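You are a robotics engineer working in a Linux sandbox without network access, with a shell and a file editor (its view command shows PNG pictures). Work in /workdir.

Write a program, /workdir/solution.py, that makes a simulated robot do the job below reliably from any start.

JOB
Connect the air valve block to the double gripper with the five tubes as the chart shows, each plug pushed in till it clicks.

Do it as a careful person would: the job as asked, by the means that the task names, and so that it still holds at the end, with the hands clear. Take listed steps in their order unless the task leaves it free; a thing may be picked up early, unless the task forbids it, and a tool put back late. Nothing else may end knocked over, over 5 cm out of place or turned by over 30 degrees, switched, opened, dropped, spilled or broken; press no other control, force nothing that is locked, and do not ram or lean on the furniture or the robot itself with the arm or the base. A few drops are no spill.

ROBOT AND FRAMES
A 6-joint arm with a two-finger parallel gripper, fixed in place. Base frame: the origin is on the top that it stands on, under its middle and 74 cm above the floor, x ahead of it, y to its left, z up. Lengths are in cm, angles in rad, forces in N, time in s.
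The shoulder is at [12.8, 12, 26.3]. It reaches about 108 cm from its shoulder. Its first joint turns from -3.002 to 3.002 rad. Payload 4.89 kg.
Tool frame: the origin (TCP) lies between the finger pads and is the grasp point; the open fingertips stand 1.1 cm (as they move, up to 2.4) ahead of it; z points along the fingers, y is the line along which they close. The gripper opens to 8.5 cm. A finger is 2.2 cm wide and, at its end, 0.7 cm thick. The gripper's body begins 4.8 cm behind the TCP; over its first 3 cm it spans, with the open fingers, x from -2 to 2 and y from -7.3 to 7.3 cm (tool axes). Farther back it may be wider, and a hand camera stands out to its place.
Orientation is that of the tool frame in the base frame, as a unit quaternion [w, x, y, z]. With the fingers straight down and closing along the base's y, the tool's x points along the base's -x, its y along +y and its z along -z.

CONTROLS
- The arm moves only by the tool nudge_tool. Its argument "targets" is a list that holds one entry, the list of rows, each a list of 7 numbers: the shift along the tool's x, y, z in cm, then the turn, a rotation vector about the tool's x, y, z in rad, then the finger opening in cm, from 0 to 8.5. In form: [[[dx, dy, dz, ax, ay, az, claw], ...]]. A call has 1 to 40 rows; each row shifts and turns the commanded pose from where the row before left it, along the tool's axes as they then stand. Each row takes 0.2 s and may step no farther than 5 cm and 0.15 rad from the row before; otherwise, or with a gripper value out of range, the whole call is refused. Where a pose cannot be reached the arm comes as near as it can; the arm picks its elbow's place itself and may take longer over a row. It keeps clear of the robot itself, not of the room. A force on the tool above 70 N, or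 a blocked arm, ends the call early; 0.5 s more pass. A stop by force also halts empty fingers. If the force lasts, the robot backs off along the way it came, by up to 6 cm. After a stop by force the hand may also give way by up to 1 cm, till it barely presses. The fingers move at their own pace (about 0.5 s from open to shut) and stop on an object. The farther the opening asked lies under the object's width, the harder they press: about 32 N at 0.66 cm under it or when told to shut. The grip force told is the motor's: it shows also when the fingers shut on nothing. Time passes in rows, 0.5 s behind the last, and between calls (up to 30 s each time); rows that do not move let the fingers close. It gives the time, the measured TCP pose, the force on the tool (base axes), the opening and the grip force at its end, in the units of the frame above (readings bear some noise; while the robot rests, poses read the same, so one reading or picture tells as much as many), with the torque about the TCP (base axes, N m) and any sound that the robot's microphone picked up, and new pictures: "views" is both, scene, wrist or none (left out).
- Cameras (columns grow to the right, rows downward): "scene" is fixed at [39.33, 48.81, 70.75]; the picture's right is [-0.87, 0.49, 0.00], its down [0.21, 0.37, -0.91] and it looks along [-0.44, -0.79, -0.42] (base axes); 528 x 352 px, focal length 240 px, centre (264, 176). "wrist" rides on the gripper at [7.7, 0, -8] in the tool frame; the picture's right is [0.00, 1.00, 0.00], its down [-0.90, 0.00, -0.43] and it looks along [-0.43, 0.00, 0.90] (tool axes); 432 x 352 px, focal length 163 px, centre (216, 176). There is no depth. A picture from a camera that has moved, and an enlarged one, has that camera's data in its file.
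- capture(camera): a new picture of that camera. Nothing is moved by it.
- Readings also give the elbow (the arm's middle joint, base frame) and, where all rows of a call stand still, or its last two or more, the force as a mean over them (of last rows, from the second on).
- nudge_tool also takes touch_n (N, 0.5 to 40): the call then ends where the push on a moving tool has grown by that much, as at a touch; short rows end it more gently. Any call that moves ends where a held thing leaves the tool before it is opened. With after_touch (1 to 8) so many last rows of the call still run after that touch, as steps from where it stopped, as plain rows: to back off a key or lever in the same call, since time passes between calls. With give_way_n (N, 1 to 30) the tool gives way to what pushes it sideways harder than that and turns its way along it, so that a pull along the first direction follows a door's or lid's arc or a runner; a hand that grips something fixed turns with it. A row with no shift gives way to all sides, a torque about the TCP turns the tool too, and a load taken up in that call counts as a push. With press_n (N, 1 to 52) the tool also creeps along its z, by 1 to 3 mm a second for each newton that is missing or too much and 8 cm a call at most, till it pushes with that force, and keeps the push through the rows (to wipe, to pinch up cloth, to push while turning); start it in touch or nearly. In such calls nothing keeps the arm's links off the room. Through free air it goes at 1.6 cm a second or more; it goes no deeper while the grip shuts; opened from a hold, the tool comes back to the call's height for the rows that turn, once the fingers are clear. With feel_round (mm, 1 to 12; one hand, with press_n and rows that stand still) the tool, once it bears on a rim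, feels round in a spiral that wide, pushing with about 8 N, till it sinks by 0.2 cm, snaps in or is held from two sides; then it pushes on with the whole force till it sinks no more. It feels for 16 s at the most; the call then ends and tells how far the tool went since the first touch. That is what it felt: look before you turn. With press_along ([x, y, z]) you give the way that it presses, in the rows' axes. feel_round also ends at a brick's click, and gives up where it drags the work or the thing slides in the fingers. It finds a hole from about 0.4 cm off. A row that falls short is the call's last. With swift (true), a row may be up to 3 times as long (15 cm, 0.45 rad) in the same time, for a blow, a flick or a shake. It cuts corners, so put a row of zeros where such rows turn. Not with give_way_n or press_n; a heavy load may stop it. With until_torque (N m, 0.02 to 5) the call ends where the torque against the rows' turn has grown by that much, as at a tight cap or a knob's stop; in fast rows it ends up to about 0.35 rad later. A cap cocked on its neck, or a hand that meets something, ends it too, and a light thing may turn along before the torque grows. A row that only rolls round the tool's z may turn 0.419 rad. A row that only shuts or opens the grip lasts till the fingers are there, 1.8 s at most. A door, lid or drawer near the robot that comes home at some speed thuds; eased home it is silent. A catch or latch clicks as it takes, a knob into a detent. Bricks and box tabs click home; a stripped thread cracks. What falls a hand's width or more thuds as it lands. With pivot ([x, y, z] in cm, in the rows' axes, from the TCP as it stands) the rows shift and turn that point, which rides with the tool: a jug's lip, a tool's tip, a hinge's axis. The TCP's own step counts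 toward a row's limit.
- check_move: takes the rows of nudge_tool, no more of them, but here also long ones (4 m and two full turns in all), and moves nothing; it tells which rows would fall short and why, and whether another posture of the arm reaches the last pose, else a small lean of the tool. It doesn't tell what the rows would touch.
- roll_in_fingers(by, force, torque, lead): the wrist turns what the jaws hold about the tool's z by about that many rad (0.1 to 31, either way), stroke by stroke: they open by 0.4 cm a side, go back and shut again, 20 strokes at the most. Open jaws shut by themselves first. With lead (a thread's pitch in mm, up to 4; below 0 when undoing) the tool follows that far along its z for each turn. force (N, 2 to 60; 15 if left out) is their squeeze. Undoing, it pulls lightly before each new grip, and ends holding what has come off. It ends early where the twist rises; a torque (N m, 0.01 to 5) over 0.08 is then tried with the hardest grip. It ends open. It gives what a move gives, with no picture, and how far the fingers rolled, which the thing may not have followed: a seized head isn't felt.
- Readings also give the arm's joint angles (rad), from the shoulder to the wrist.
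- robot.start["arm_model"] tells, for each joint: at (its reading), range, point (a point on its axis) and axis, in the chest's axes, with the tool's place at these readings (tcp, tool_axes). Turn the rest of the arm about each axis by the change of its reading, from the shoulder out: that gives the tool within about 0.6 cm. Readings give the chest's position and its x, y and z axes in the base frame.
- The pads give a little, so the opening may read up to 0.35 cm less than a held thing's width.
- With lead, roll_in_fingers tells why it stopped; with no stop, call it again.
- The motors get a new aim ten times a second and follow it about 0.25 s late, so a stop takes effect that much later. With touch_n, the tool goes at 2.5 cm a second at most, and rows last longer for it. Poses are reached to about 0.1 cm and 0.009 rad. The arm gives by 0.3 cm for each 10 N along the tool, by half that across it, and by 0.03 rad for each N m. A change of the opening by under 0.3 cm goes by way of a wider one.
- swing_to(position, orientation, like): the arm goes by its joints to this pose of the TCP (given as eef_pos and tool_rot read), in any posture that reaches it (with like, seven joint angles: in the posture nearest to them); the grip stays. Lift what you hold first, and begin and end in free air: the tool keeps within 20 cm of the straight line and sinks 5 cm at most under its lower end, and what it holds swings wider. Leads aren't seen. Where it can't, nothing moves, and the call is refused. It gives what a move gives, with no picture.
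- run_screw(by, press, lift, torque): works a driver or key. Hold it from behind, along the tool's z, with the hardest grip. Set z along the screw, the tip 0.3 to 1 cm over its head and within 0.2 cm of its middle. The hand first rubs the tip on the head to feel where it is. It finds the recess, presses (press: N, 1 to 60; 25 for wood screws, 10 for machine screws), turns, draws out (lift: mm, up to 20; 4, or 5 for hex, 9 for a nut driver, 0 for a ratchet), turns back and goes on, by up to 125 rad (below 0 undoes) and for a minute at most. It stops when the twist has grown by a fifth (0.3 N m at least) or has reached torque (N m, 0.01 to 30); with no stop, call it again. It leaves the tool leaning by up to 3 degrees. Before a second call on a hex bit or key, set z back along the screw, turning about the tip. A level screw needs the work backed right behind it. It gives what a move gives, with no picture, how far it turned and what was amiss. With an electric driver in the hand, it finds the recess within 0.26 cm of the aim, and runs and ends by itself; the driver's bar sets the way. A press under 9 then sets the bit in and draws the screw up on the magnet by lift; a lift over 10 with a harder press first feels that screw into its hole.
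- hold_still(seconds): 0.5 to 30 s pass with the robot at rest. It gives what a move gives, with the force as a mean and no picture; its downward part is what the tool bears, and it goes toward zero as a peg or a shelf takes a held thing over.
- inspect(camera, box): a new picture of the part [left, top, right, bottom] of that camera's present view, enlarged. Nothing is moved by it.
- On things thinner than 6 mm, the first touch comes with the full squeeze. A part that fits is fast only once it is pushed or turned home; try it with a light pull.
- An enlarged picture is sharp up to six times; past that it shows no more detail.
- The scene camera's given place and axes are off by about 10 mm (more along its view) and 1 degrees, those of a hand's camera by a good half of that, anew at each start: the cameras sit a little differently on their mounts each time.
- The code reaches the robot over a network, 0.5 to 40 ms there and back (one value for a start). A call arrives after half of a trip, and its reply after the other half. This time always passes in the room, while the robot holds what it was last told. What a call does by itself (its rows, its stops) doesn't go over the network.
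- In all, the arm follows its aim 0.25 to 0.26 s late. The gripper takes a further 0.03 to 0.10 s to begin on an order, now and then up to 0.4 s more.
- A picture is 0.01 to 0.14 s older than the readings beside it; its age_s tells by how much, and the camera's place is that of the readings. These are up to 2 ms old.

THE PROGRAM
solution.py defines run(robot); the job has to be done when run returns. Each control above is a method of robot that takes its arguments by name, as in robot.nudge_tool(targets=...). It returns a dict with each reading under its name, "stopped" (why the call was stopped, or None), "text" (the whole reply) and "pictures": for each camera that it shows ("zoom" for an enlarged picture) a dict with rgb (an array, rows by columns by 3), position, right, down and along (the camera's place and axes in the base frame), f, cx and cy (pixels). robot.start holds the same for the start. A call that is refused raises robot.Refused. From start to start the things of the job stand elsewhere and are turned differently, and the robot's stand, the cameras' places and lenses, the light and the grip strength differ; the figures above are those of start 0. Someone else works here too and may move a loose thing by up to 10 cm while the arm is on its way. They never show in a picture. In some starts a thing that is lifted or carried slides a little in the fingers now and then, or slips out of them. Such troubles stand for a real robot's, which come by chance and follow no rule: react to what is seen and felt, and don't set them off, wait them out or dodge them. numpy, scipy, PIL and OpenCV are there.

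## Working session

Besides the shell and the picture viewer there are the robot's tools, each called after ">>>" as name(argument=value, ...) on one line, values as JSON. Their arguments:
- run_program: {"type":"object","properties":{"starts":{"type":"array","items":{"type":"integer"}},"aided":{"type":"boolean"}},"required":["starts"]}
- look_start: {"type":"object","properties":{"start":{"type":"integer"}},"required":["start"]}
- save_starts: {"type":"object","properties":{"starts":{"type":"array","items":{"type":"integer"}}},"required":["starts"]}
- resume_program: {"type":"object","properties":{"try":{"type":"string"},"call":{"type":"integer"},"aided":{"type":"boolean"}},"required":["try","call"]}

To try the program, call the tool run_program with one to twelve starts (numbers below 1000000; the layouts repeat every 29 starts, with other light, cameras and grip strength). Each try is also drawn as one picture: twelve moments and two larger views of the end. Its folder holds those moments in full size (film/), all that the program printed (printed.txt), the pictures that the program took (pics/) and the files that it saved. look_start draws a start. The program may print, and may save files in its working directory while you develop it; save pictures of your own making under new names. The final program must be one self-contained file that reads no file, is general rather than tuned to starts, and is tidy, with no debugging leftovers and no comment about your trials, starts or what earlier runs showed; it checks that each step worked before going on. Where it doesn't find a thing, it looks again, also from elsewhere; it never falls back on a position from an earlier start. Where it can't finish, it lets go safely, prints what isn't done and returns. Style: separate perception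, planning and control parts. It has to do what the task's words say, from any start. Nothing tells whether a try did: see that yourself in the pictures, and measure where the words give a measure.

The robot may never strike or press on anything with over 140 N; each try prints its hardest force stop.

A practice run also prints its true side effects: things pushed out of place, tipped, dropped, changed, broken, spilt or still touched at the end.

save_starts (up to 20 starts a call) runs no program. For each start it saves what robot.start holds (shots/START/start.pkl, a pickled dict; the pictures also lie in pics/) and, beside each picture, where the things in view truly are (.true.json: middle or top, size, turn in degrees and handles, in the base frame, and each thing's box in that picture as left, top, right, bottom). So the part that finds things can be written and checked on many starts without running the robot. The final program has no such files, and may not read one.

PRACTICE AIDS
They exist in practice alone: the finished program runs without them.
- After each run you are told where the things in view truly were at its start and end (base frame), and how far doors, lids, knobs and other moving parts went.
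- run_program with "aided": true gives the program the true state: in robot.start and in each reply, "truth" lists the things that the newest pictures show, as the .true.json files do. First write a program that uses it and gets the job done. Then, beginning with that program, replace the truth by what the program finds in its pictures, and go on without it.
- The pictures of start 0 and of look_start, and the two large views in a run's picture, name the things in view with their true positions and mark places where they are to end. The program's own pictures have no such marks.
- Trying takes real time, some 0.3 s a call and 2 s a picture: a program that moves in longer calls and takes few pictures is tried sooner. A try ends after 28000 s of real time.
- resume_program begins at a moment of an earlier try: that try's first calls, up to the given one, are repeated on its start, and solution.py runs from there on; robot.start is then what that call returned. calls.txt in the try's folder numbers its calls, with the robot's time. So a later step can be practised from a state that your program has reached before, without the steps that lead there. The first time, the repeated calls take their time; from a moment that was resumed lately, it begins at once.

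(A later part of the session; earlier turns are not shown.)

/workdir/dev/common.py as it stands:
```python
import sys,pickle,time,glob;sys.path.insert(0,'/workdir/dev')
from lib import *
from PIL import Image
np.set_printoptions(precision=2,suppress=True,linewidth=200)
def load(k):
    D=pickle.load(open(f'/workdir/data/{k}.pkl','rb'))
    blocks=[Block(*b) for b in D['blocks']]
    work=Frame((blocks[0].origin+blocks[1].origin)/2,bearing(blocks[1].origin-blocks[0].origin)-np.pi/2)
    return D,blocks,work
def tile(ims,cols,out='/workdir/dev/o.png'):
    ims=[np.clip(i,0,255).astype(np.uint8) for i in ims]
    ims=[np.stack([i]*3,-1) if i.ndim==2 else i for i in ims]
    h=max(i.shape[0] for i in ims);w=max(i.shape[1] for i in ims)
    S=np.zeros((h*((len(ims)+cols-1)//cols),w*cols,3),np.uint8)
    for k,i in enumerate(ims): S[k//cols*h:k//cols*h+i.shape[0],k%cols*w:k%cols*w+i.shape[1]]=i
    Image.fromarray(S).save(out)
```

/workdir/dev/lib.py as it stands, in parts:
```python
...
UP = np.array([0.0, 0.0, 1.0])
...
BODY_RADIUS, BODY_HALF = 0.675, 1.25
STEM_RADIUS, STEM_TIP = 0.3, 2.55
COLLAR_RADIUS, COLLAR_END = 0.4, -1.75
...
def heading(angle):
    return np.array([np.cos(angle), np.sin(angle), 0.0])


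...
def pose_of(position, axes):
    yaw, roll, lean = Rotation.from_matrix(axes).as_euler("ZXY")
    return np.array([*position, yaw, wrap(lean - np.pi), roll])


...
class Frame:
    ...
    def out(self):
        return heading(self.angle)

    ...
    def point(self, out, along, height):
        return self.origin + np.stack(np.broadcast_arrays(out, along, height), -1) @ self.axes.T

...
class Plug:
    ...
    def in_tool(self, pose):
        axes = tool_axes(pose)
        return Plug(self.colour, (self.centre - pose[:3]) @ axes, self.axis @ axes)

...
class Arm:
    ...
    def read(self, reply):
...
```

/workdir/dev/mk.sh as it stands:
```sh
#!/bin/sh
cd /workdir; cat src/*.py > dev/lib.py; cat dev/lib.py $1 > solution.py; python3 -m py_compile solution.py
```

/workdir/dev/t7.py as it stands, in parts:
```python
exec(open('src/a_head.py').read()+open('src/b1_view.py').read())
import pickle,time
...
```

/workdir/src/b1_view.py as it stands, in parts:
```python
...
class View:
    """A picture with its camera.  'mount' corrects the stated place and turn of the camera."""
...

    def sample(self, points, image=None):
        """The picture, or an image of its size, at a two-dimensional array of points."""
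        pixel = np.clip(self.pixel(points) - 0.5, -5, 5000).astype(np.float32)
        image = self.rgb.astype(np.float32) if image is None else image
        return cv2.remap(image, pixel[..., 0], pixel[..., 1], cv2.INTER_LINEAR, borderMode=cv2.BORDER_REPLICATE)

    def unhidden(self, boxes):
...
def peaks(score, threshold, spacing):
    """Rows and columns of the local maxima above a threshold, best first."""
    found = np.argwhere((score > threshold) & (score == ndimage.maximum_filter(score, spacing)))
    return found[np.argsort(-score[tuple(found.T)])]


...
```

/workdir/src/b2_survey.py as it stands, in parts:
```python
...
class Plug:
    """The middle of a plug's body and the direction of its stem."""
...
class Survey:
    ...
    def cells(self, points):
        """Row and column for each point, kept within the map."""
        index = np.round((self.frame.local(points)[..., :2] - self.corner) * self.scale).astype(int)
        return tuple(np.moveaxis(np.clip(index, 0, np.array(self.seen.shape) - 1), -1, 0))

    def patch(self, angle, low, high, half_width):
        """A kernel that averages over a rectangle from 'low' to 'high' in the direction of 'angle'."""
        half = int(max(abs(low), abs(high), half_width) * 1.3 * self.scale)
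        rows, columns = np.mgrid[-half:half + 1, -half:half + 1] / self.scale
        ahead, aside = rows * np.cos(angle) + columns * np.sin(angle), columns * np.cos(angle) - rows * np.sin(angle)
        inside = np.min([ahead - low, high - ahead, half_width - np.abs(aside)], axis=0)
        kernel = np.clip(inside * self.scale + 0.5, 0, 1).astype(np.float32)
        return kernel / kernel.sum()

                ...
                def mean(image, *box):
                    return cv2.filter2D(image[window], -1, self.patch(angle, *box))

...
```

View /workdir/dev/o.png

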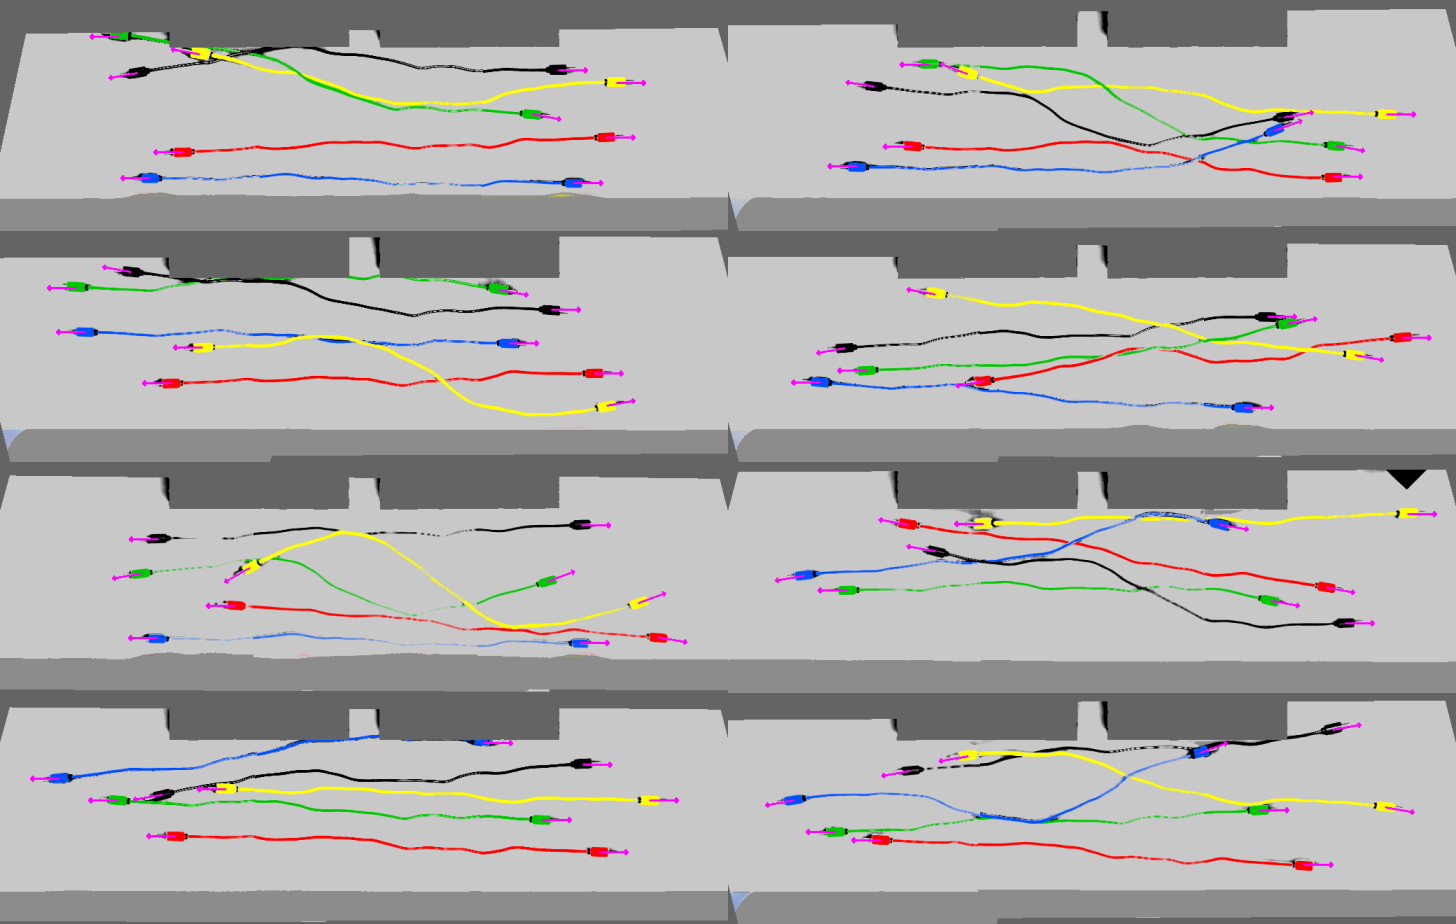

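```bash
cd /workdir && python3 - <<'E'
p='src/b2_survey.py';s=open(p).read()
a=s.index('    def patch(')
s=s[:a]+'''    def mean_in(self, image, places, angles, low, high, half_width):
        """Means of a map's image over rectangles that reach from 'low' to 'high' ahead of these cells."""
        ahead, aside = (v.ravel() for v in np.meshgrid(np.linspace(low, high, 7), np.linspace(-half_width, half_width, 5)))
        cosine, sine = np.cos(angles)[:, None] * self.scale, np.sin(angles)[:, None] * self.scale
        rows, columns = places[:, :1] + ahead * cosine - aside * sine, places[:, 1:] + ahead * sine + aside * cosine
        return cv2.remap(image, columns.astype(np.float32), rows.astype(np.float32), cv2.INTER_LINEAR).mean(1)

    def plugs(self, colour):
        """The plugs of a colour that lie on the table, the most distinct first."""
        share, found = self.shares[colour], []
        dark = np.clip(-self.contrast[..., 2] / 0.7, 0, 1)
        metal = np.clip(-self.contrast[..., 1] / 0.15, 0, 1) * np.clip(1.2 - dark, 0, 1)
        steps = np.linspace(-0.6, 0.6, 9) * self.scale
        trials = np.array(list(itertools.product(steps, steps, np.arange(0, 2 * np.pi, np.pi / 18))))
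        for peak in peaks(cv2.GaussianBlur(share, None, 0.45 * self.scale), 0.5, 2 * self.scale + 1)[:12]:
            places, angles = peak + trials[:, :2], trials[:, 2]
            parts = [(1.6, share, -1.05, 1.05, 0.5), (-1.5, share, -1.1, 1.7, 1.0), (-0.3, share, 1.6, 2.4, 0.2),
                     (0.3, metal, 1.6, 2.4, 0.2), (0.2, dark, -1.65, -1.4, 0.25), (0.3, share, -3.6, -1.9, 0.25)]
            score = sum(weight * self.mean_in(image, places, angles, *box) for weight, image, *box in parts)
            best = score.argmax()
            place = self.frame.point(*(self.corner + places[best] / self.scale), self.grid[0, 0, 2])
            eye = self.eyes[tuple(peak)]
            centre = place + (eye - place) * (BODY_RADIUS - place[2]) / (eye[2] - place[2])
            found.append((score[best], Plug(colour, centre, heading(self.frame.angle + angles[best]))))
        found.sort(key=lambda item: -item[0])
        return [(score, plug) for n, (score, plug) in enumerate(found)
                if all(np.linalg.norm(plug.centre - other.centre) > 1.3 for _, other in found[:n])]


def plug_outline(eye):
    """Points on a plug's visible outline and the outline's direction there.

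    All is in the plug's own axes: the stem's direction, the side that faces the eye, and across."""
    points, tangents = [], []
    parts = (COLLAR_END, -BODY_HALF, COLLAR_RADIUS), (-BODY_HALF, BODY_HALF, BODY_RADIUS), (BODY_HALF, STEM_TIP, STEM_RADIUS)
    for low, high, radius in parts:
        towards = radius ** 2 / eye[1]
        for place, side in itertools.product(np.arange(low + 0.1, high - 0.08, 0.1), (-1, 1)):
            points.append((place, towards, side * np.sqrt(radius ** 2 - towards ** 2)))
            tangents.append((1, 0, 0))
    for place, radius in (COLLAR_END, 0.35), (-BODY_HALF, 0.61), (BODY_HALF, 0.61), (STEM_TIP, 0.22):
        half = np.pi if place * (eye[0] - place) > 0 else 0.0
        for angle in half + np.arcsin(np.linspace(-0.9, 0.9, int(radius * 30))):
            points.append((place, radius * np.cos(angle), radius * np.sin(angle)))
            tangents.append((0, -np.sin(angle), np.cos(angle)))
    points, tangents = np.array(points), np.array(tangents)
    rays = points[:, None] + (eye - points[:, None]) * np.linspace(0, 3, 30)[:, None] / np.linalg.norm(eye)
    hidden = np.any([(rays[..., 0] > low + 0.03) & (rays[..., 0] < high - 0.03) & (np.hypot(rays[..., 1], rays[..., 2]) < radius - 0.05)
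                     for low, high, radius in parts], axis=(0, 2))
    return points[~hidden], tangents[~hidden]


def plug_axes(centres, axes, eye):
    """For each plug the rows: the stem's direction, the side that faces the eye, and across."""
    across = np.cross(axes, eye - centres)
    across /= np.linalg.norm(across, axis=-1, keepdims=True)
    return np.stack([axes, np.cross(across, axes), across], -2)


def fit_plug(view, guess, shifts, turns):
    """Fits a plug's outline to the edges in a view.

    The plug may lie off the guess by up to each of the 'shifts', and its axis by up to each of the 'turns'.
    Returns the plug and how well (0 to 1) its outline is borne out."""
    moves = np.array([*shifts, *turns])
    shifting = np.arange(len(moves)) < len(shifts)
    pixels_per_cm = view.focal / np.linalg.norm(guess.centre - view.eye)
    random, elite, best = np.random.default_rng(0), np.zeros((1, len(moves))), guess
    for blur, spread in (0.09, 1.0), (0.06, 0.3), (0.04, 0.15), (0.025, 0.07), (0.025, 0.03):
        gap = max(blur * pixels_per_cm, 1.0)
        image = cv2.GaussianBlur(np.sqrt(view.rgb.astype(np.float32)), None, 0.8 * gap)
        points, tangents = plug_outline(plug_axes(best.centre, best.axis, view.eye) @ (view.eye - best.centre))
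        noise = random.uniform(-spread, spread, (3000 if spread == 1 else 1200, len(moves)))
        trials = np.concatenate([elite, np.clip(elite[random.integers(len(elite), size=len(noise))] + noise, -1, 1)])
        centres = guess.centre + (trials * shifting) @ moves
        axes = guess.axis + (trials * ~shifting) @ moves
        axes /= np.linalg.norm(axes, axis=1, keepdims=True)
        frames = plug_axes(centres, axes, view.eye)
        pixels = view.pixel(centres[:, None] + points @ frames)
        run = view.pixel(centres[:, None] + (points + 0.02 * tangents) @ frames) - pixels
        normals = gap * run[..., ::-1] * (1, -1) / (np.linalg.norm(run, axis=2, keepdims=True) + 1e-9)
        step = np.linalg.norm(view.read(pixels + normals, image) - view.read(pixels - normals, image), axis=2)
        support = (step / (step + 1.5)).mean(1)
        order = np.argsort(0.02 * np.linalg.norm(trials, axis=1) - support)[:25]
        elite, best = trials[order], Plug(guess.colour, centres[order[0]], axes[order[0]])
    return best, support[order[0]]
'''
open(p,'w').write(s)
p='src/b1_view.py';s=open(p).read()
s=s.replace('''    def sample(self, points, image=None):
        """The picture, or an image of its size, at a two-dimensional array of points."""
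        pixel = np.clip(self.pixel(points) - 0.5, -5, 5000).astype(np.float32)
        image = self.rgb.astype(np.float32) if image is None else image
        return cv2.remap(image, pixel[..., 0], pixel[..., 1], cv2.INTER_LINEAR, borderMode=cv2.BORDER_REPLICATE)
''','''    def read(self, pixels, image=None):
        """The picture, or an image of its size, at a two-dimensional array of pixels."""
        pixels = np.clip(pixels - 0.5, -5, 5000).astype(np.float32)
        image = self.rgb.astype(np.float32) if image is None else image
        return cv2.remap(image, pixels[..., 0], pixels[..., 1], cv2.INTER_LINEAR, borderMode=cv2.BORDER_REPLICATE)

    def sample(self, points, image=None):
        return self.read(self.pixel(points), image)
''')
open(p,'w').write(s)
E
sh dev/mk.sh dev/hook_collect.py; cd dev; python3 t12.py | cut -c1-150; cat >> common.py <<'E'
def draw(view,plug,im=None,col=(0,255,255)):
    im=view.rgb.copy() if im is None else im
    F=plug_axes(plug.centre,plug.axis,view.eye);P,_=plug_outline(F@(view.eye-plug.centre))
    for u in view.pixel(plug.centre+P@F): cv2.circle(im,tuple(int(q) for q in np.round((u-.5)*4)),4,col,-1,shift=2)
    return im
def loadpic(f):
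    import json
    j=json.load(open(f.replace('.png','.json')));j['rgb']=np.array(Image.open(f).convert('RGB'));return j
E
python3 - <<'E'
import pickle
L=pickle.load(open('/workdir/runs/005_start0/log.pkl','rb'));print(type(L),len(L));print([(type(x),list(x.keys()) if isinstance(x,dict) else [type(y) for y in x]) for x in L[:3]] if isinstance(L,list) else L.keys())
print(open('/workdir/runs/005_start0/pics/014_zoom.json').read())
E
```

```text
0 1.1 1.5 red 1.53 1.48 | gre 1.42 1.27 | blu 1.48 1.46 | yel 1.55 1.54 | bla 1.53 1.48 1.05
1 1.0 1.5 red 1.51 1.40 | gre 1.41 1.37 | blu 1.58 1.50 | yel 1.47 1.47 | bla 1.45 1.41 1.06
2 1.0 1.4 red 1.48 1.42 | gre 1.51 1.49 | blu 1.54 1.49 | yel 1.41 1.33 | bla 1.37 1.28 0.94
3 1.0 1.5 red 1.45 1.27 | gre 1.53 1.47 | blu 1.42 1.39 | yel 1.47 1.39 | bla 1.39 1.33 1.25
4 1.0 1.4 red 1.52 1.41 | gre 1.57 1.57 | blu 1.51 1.46 | yel 1.43 1.39 | bla 1.49 1.46
5 0.9 1.4 red 1.52 1.48 | gre 1.56 1.46 | blu 1.46 1.46 | yel 1.44 1.41 | bla 1.48 1.35 0.62
6 0.9 1.4 red 1.57 1.49 | gre 1.57 1.51 | blu 1.55 1.54 | yel 1.55 1.41 | bla 1.51 1.46 1.05 1.04 0.86
7 1.0 1.4 red 1.46 1.44 | gre 1.53 1.53 | blu 1.47 1.43 | yel 1.50 1.40 | bla 1.43 1.37 0.84
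8 1.0 1.4 red 1.48 1.41 | gre 1.56 1.54 | blu 1.55 1.52 | yel 1.49 1.42 | bla 1.56 1.50 0.92
9 0.9 1.3 red 1.57 1.55 | gre 1.49 1.48 | blu 1.57 1.55 | yel 1.57 1.50 | bla 1.57 1.49 0.81
10 0.7 1.1 red 1.52 1.50 | gre 1.58 1.53 | blu 1.49 1.43 | yel 1.52 1.49 | bla 1.29 1.22 | ERR0.38
11 0.9 1.2 red 1.49 1.45 | gre 1.54 1.48 | blu 1.50 1.35 | yel 1.54 1.44 | bla 1.42 1.33 0.70
12 0.8 1.1 red 1.38 1.37 | gre 1.45 1.42 | blu 1.38 1.20 | yel 1.43 1.41 | bla 1.50 1.44 0.85
13 0.7 1.1 red 1.59 1.53 | gre 1.52 1.48 | blu 1.51 1.34 | yel 1.52 1.50 | bla 1.49 1.34 1.06 1.04 0.87
14 0.7 1.0 red 1.43 1.34 | gre 1.54 1.51 | blu 1.47 1.47 | yel 1.45 1.37 | bla 1.52 1.39 1.00
15 0.6 1.0 red 1.47 1.41 | gre 1.55 1.50 | blu 1.55 1.48 | yel 1.53 1.50 | bla 1.52 1.41 0.72
16 0.7 0.9 red 1.54 1.54 | gre 1.54 1.47 | blu 1.46 1.09 | yel 1.51 1.47 | bla 1.48 1.32
17 0.6 1.0 red 1.52 1.48 | gre 1.54 1.44 | blu 1.44 1.38 | yel 1.52 1.18 | bla 1.50 1.39 0.93
18 0.6 0.9 red 1.47 1.47 | gre 1.57 1.50 | blu 1.50 1.24 | yel 1.48 1.40 | bla 1.24 1.22 1.17 1.08 0.91
19 0.8 1.1 red 1.36 1.32 | gre 1.60 1.57 | blu 1.52 1.50 | yel 1.47 1.17 | ERR0.40 | bla 1.51 1.51 0.74
<class 'list'> 16
[(<class 'tuple'>, [<class 'numpy.ndarray'>, <class 'numpy.ndarray'>, <class 'float'>, <class 'dict'>]), (<class 'tuple'>, [<class 'numpy.ndarray'>, <class 'numpy.ndarray'>, <class 'float'>, <class 'dict'>]), (<class 'tuple'>, [<class 'numpy.ndarray'>, <class 'numpy.ndarray'>, <class 'float'>, <class 'dict'>])]
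{"position": [36.42, -37.56, 17.89], "right": [0.006, 1.0, -0.0002], "down": [0.968, -0.0059, -0.2507], "along": [-0.2507, 0.0014, -0.9681], "f": 765.6, "cx": 216.0, "cy": 28.2, "age_s": 0.021}
```

```bash
cd /workdir/dev; cat > t13.py <<'E'
from common import *
L=pickle.load(open('/workdir/runs/005_start0/log.pkl','rb'));mount=load(0)[0]['mount']
ims=[]
for n,(p,R,w,pic) in enumerate(L):
    if pic['f']<500: continue
    v=View(pic,mount);pose=pose_of(p,R);lean=pose[4]
    side=1 if lean>0 else -1
    axis=heading(pose[3])*-side
    corners=np.array([[s*1.1,0,2.4] for s in (-1,1)])@R.T
    c=p+axis*((corners@axis).max()+.2-BODY_HALF);c[2]=p[2]+corners[:,2].min()+.55
    g=Plug('red',c,axis);t=time.time()
    if w>2: f,s=fit_plug(v,g,[.6*axis,.6*np.cross(axis,UP),.4*UP],[.2*np.cross(axis,UP),.2*UP])
    else: f,s=fit_plug(v,g,[.8*axis,.6*UP,.05*np.cross(axis,UP)],[.35*UP,.03*np.cross(axis,UP)])
    q=f.in_tool(pose);print(n,round(lean,2),w,'%.2f'%s,q.centre,q.axis,q.tip,'z',f.centre[2].round(2),f.axis[2].round(3),'%.1fs'%(time.time()-t))
    ims.append(draw(v,f))
tile([cv2.resize(i,None,fx=.75,fy=.75,interpolation=cv2.INTER_AREA) for i in ims],4)
E
python3 t13.py
```

```text
Traceback (most recent call last):
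  File "/workdir/dev/t13.py", line 5, in <module>
    if pic['f']<500: continue
       ~~~^^^^^
KeyError: 'f'
```

View /workdir/dev/o.png

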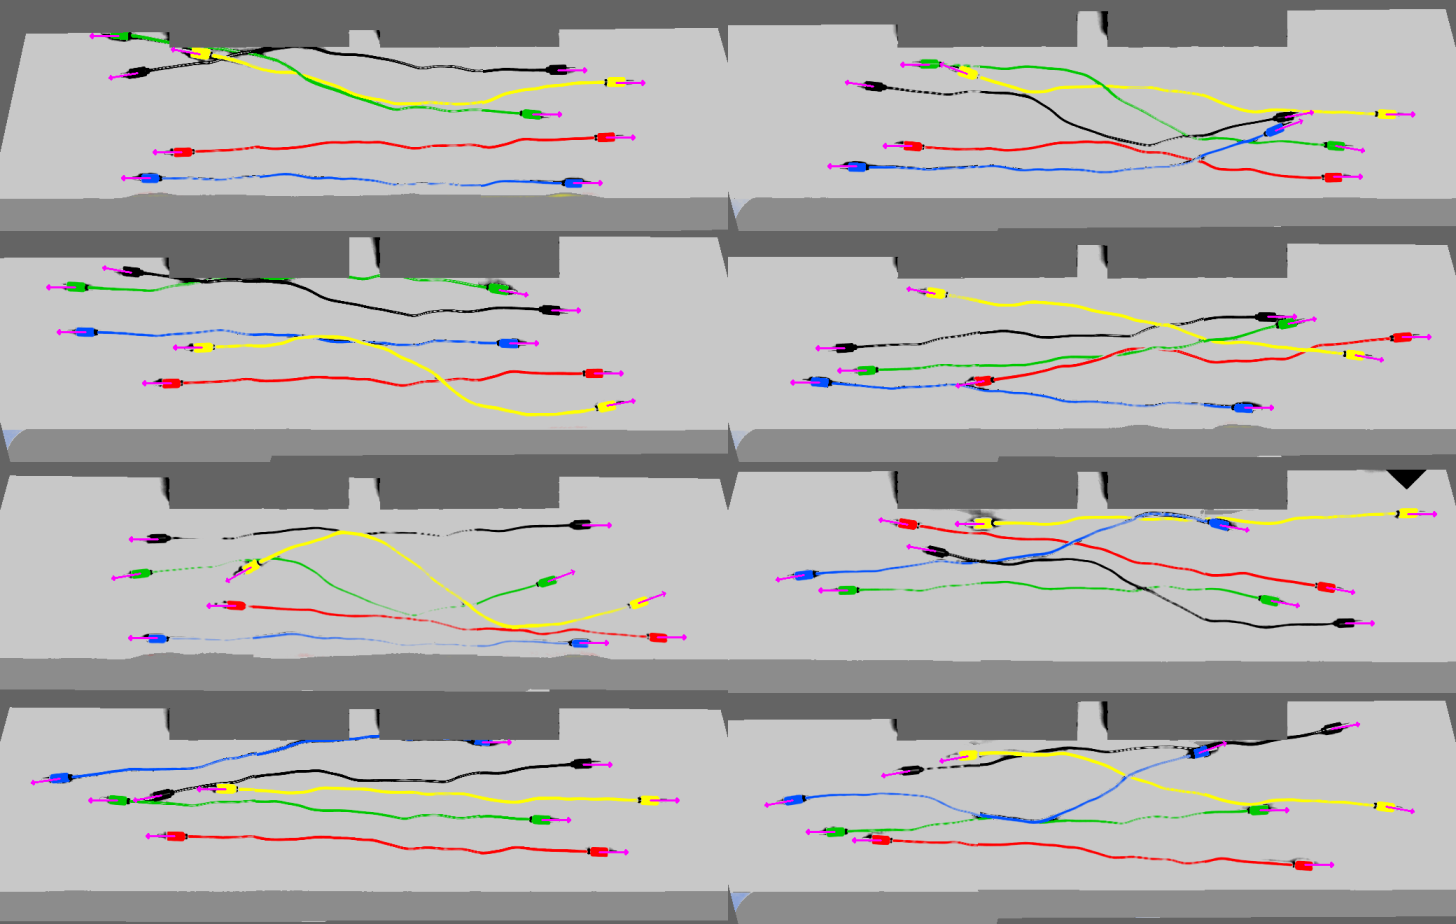

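```bash
cd /workdir/dev; python3 - <<'E'
import pickle
L=pickle.load(open('/workdir/runs/005_start0/log.pkl','rb'));print([(x[0].shape,x[1].shape,list(x[3].keys())) for x in L[:2]])
E
sed -i "s/    if pic\['f'\]<500: continue/    pic=pic.get('zoom') or pic.get('pictures',{}).get('zoom')\n    if pic is None: continue/" t13.py; python3 t13.py
```

```text
[((3,), (3, 3), ['stopped', 'text', '4.69 times; it has an f, cx and cy of its own', 'truth', 'pictures']), ((3,), (3, 3), ['stopped', 'text', '4.69 times; it has an f, cx and cy of its own', 'truth', 'pictures'])]
0 0.7 3.0 0.53 [-0.69 -0.18  2.55] [ 0.8 -0.   0.6] [ 1.34 -0.19  4.09] z 1.01 0.053 0.4s
1 0.7 1.34 0.61 [-0.67 -0.    2.76] [ 0.79 -0.01  0.61] [ 1.36 -0.02  4.3 ] z 0.18 0.046 0.3s
2 0.7 1.34 0.69 [-0.65  0.02  2.76] [ 0.78 -0.01  0.63] [1.34 0.   4.36] z 12.01 0.018 0.3s
3 0.7 1.34 0.65 [-0.65  0.02  2.74] [0.77 0.01 0.64] [1.32 0.04 4.37] z 4.35 0.009 0.3s
4 0.7 1.34 0.65 [-0.7   0.02  2.79] [0.79 0.   0.61] [1.32 0.03 4.34] z 4.18 0.043 0.3s
5 0.69 1.34 0.51 [-0.41  0.05  2.5 ] [ 0.81 -0.    0.58] [1.66 0.04 3.99] z 4.6 0.063 0.3s
8 -0.2 2.98 0.46 [0.56 0.17 2.34] [-0.96  0.04  0.28] [-1.88  0.28  3.05] z 1.21 -0.083 0.3s
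9 -0.2 1.33 0.56 [-0.42  0.05  2.51] [-0.98 -0.    0.18] [-2.93  0.04  2.95] z 0.38 0.023 0.3s
10 -0.2 1.33 0.58 [-0.45  0.03  2.55] [-0.99  0.    0.16] [-2.96  0.04  2.97] z 12.05 0.033 0.3s
11 -0.2 1.33 0.59 [-0.46  0.05  2.6 ] [-0.99  0.    0.16] [-2.97  0.06  3.  ] z 4.23 0.039 0.3s
12 -0.2 1.33 0.64 [-0.5   0.05  2.62] [-0.99  0.    0.16] [-3.01  0.06  3.03] z 4.3 0.035 0.3s
13 -0.17 1.33 0.63 [-0.44  0.04  2.56] [-0.98  0.01  0.18] [-2.95  0.05  3.01] z 4.33 -0.005 0.3s
```

View /workdir/dev/o.png

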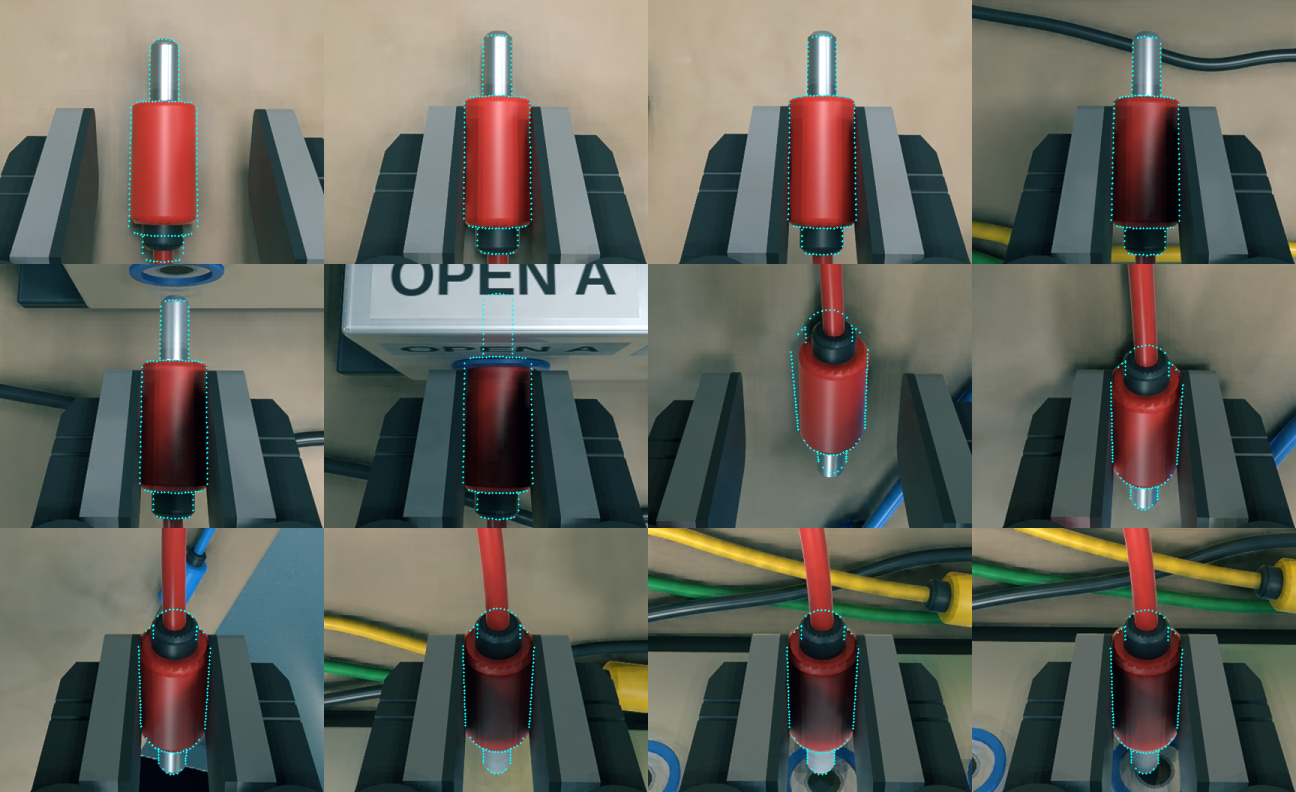

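```bash
cd /workdir/dev; cat > t14.py <<'E'
from common import *
L=pickle.load(open('/workdir/runs/005_start0/log.pkl','rb'));D=load(0)[0];mount=D['mount']
print([t for t in D['start']['truth'] if 'plug' in t['name']][:2])
ims=[]
for n in (0,1):
    p,R,w,pic=L[n];v=View(pic['pictures']['zoom'],mount);pose=pose_of(p,R);axis=-heading(pose[3]);side=np.cross(axis,UP)
    c=p+R@[-.4,0,2.4];c[2]=.66
    s,t=np.meshgrid(np.arange(-2.2,3,.01),np.arange(-1.2,1.2,.01))
    im=v.sample(c+s[...,None]*axis+t[...,None]*side);ims.append(im)
    print('eye',(v.eye-c)@np.array([axis,side,UP]).T)
    g=np.sqrt(im)
    def edges(prof,x):
        d=np.linalg.norm(np.gradient(prof,axis=0),axis=1);return [(round(float(x[i]),2),round(float(d[i]),2)) for i in range(1,len(d)-1) if d[i]>d[i-1] and d[i]>=d[i+1] and d[i]>.25]
    mid=int(np.average(np.arange(240),weights=np.clip(im[:,150:300,0]-im[:,150:300,1]-60,0,99).sum(1)))
    for o in (0,32,50): print('along',o,edges(g[mid+o-4:mid+o+4].mean(0),s[0]))
    for a in (-1.4,0,1.8): i=int((a+2.2)*100);print('across',a,edges(g[:,i-8:i+8].mean(1),t[:,0]))
tile(ims,2)
E
python3 t14.py
```

```text
[{'name': 'blue tube plug', 'centre': [49.6, -13.6, 0.7], 'size': [1.4, 1.4, 4.3], 'yaw': 179.0, 'tilt': 90, 'foot_top_z': [0.0, 1.4]}, {'name': 'red tube plug', 'centre': [43.1, -9.0, 0.7], 'size': [1.4, 1.4, 4.3], 'yaw': -178.0, 'tilt': 90, 'foot_top_z': [0.0, 1.4]}]
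eye [-0.34 -0.17 12.28]
along 0 [(-1.76, 2.34), (-1.67, 0.52), (-1.64, 1.21), (-1.27, 1.41), (-1.17, 0.32), (-1.11, 1.14), (1.13, 1.17), (1.23, 3.3), (2.47, 2.21), (2.52, 0.89), (2.59, 1.23)]
along 32 [(-1.68, 1.46), (-1.63, 0.29), (-1.28, 2.27), (-1.17, 0.35), (1.13, 0.49), (1.22, 1.62)]
along 50 [(-1.33, 0.26), (-1.3, 0.39), (-1.26, 1.53), (-1.22, 0.69), (1.19, 1.28)]
across -1.4 [(-0.86, 0.32), (-0.83, 0.3), (-0.69, 0.25), (-0.61, 0.65), (-0.58, 1.05), (-0.29, 0.41), (-0.23, 0.51), (-0.11, 0.47), (0.22, 1.37), (0.4, 0.35)]
across 0 [(-0.85, 1.11), (-0.25, 0.33), (-0.08, 0.3), (-0.05, 0.28), (0.49, 1.45)]
across 1.8 [(-0.51, 0.37), (-0.48, 0.53), (-0.25, 1.5), (-0.11, 0.36), (-0.08, 0.34), (-0.03, 1.42), (0.11, 1.08)]
eye [-0.27 -0.2  11.6 ]
along 0 [(-1.73, 1.64), (-1.66, 0.33), (-1.6, 1.46), (-1.25, 1.12), (-1.2, 0.44), (-1.16, 0.27), (-1.08, 1.14), (1.16, 1.08), (1.27, 2.56), (2.5, 1.59), (2.55, 0.64), (2.62, 1.64)]
along 32 [(-1.75, 0.35), (-1.72, 1.73), (-1.69, 1.21), (-1.65, 0.89), (-1.61, 0.47), (-1.25, 2.35), (-1.08, 0.29), (1.16, 0.64), (1.25, 1.17), (2.5, 0.57)]
along 50 [(-1.23, 1.64), (-1.2, 0.64), (-1.14, 0.4), (0.8, 0.5), (1.06, 0.44), (1.2, 0.58), (1.24, 1.42)]
across -1.4 [(-1.02, 3.08), (-0.8, 0.48), (-0.65, 0.36), (-0.62, 0.83), (-0.48, 0.31), (-0.45, 0.4), (-0.42, 1.83), (-0.4, 2.14), (-0.28, 0.34), (-0.06, 0.5), (0.08, 0.5), (0.12, 0.37), (0.3, 0.42), (0.4, 2.02), (0.43, 2.21), (0.66, 0.38), (0.94, 0.39), (1.16, 2.77)]
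across 0 [(-0.91, 3.08), (-0.72, 0.63), (-0.65, 0.66), (-0.62, 1.2), (-0.39, 0.63), (-0.29, 0.35), (-0.07, 0.34), (0.11, 0.34), (0.14, 0.32), (0.3, 0.37), (0.39, 0.52), (0.5, 0.48), (0.54, 0.48), (0.63, 0.64), (0.66, 0.77), (0.79, 0.69), (0.99, 2.95)]
across 1.8 [(-0.36, 0.5), (-0.07, 1.52), (0.07, 0.26), (0.15, 1.47), (0.29, 1.42)]
```

View /workdir/dev/o.png

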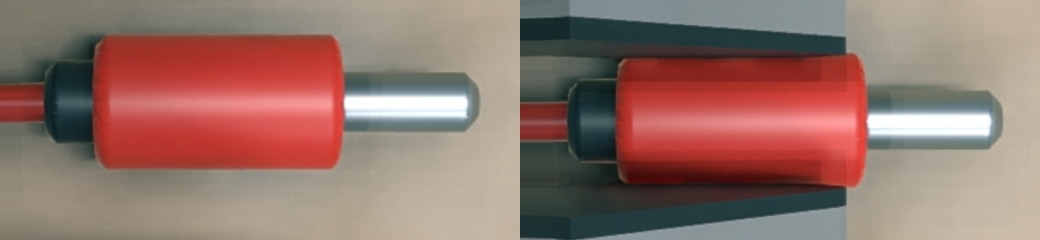

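```bash
cd /workdir; sed -i 's/^BODY_RADIUS, BODY_HALF = .*/BODY_RADIUS, BODY_HALF = 0.67, 1.2/; s/^STEM_RADIUS, STEM_TIP = .*/STEM_RADIUS, STEM_TIP = 0.3, 2.6/; s/^COLLAR_RADIUS, COLLAR_END = .*/COLLAR_RADIUS, COLLAR_END = 0.4, -1.7/' src/a_head.py
sed -i 's/(COLLAR_END, 0.35), (-BODY_HALF, 0.61), (BODY_HALF, 0.61), (STEM_TIP, 0.22)/(COLLAR_END, 0.33), (-BODY_HALF, 0.6), (BODY_HALF, 0.6), (STEM_TIP, 0.19)/' src/b2_survey.py; sh dev/mk.sh dev/hook_collect.py; cd dev; python3 t13.py
```

```text
0 0.7 3.0 0.59 [-0.69 -0.18  2.55] [ 0.63 -0.    0.78] [ 0.94 -0.19  4.58] z 1.01 -0.19 0.4s
1 0.7 1.34 0.61 [-0.42 -0.    2.42] [ 0.77 -0.    0.64] [ 1.57 -0.01  4.09] z 0.6 0.003 0.4s
2 0.7 1.34 0.70 [-0.43  0.01  2.48] [ 0.77 -0.    0.64] [1.58 0.   4.13] z 12.36 0.007 0.4s
3 0.7 1.34 0.64 [-0.46  0.02  2.51] [0.78 0.   0.62] [1.58 0.03 4.12] z 4.66 0.029 0.5s
4 0.7 1.34 0.63 [-0.48  0.02  2.49] [0.78 0.   0.63] [1.54 0.03 4.13] z 4.55 0.017 0.4s
5 0.69 1.34 0.51 [-0.54  0.05  2.56] [0.84 0.01 0.54] [1.64 0.08 3.97] z 4.46 0.115 0.4s
8 -0.2 2.98 0.46 [0.49 0.18 2.37] [-0.97  0.03  0.26] [-2.02  0.25  3.04] z 1.19 -0.063 0.4s
9 -0.2 1.33 0.55 [-0.44  0.04  2.44] [-0.98  0.    0.21] [-2.98  0.05  2.98] z 0.45 -0.011 0.3s
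10 -0.2 1.33 0.57 [-0.31  0.03  2.38] [-0.99  0.    0.16] [-2.87  0.03  2.8 ] z 12.19 0.034 0.4s
11 -0.2 1.33 0.59 [-0.34  0.04  2.45] [-0.99  0.    0.16] [-2.91  0.05  2.88] z 4.36 0.033 0.4s
12 -0.2 1.33 0.63 [-0.32  0.05  2.41] [-0.99  0.01  0.17] [-2.88  0.07  2.84] z 4.47 0.03 0.4s
13 -0.17 1.33 0.62 [-0.33  0.03  2.46] [-0.98  0.    0.17] [-2.89  0.04  2.92] z 4.41 -0.004 0.4s
```

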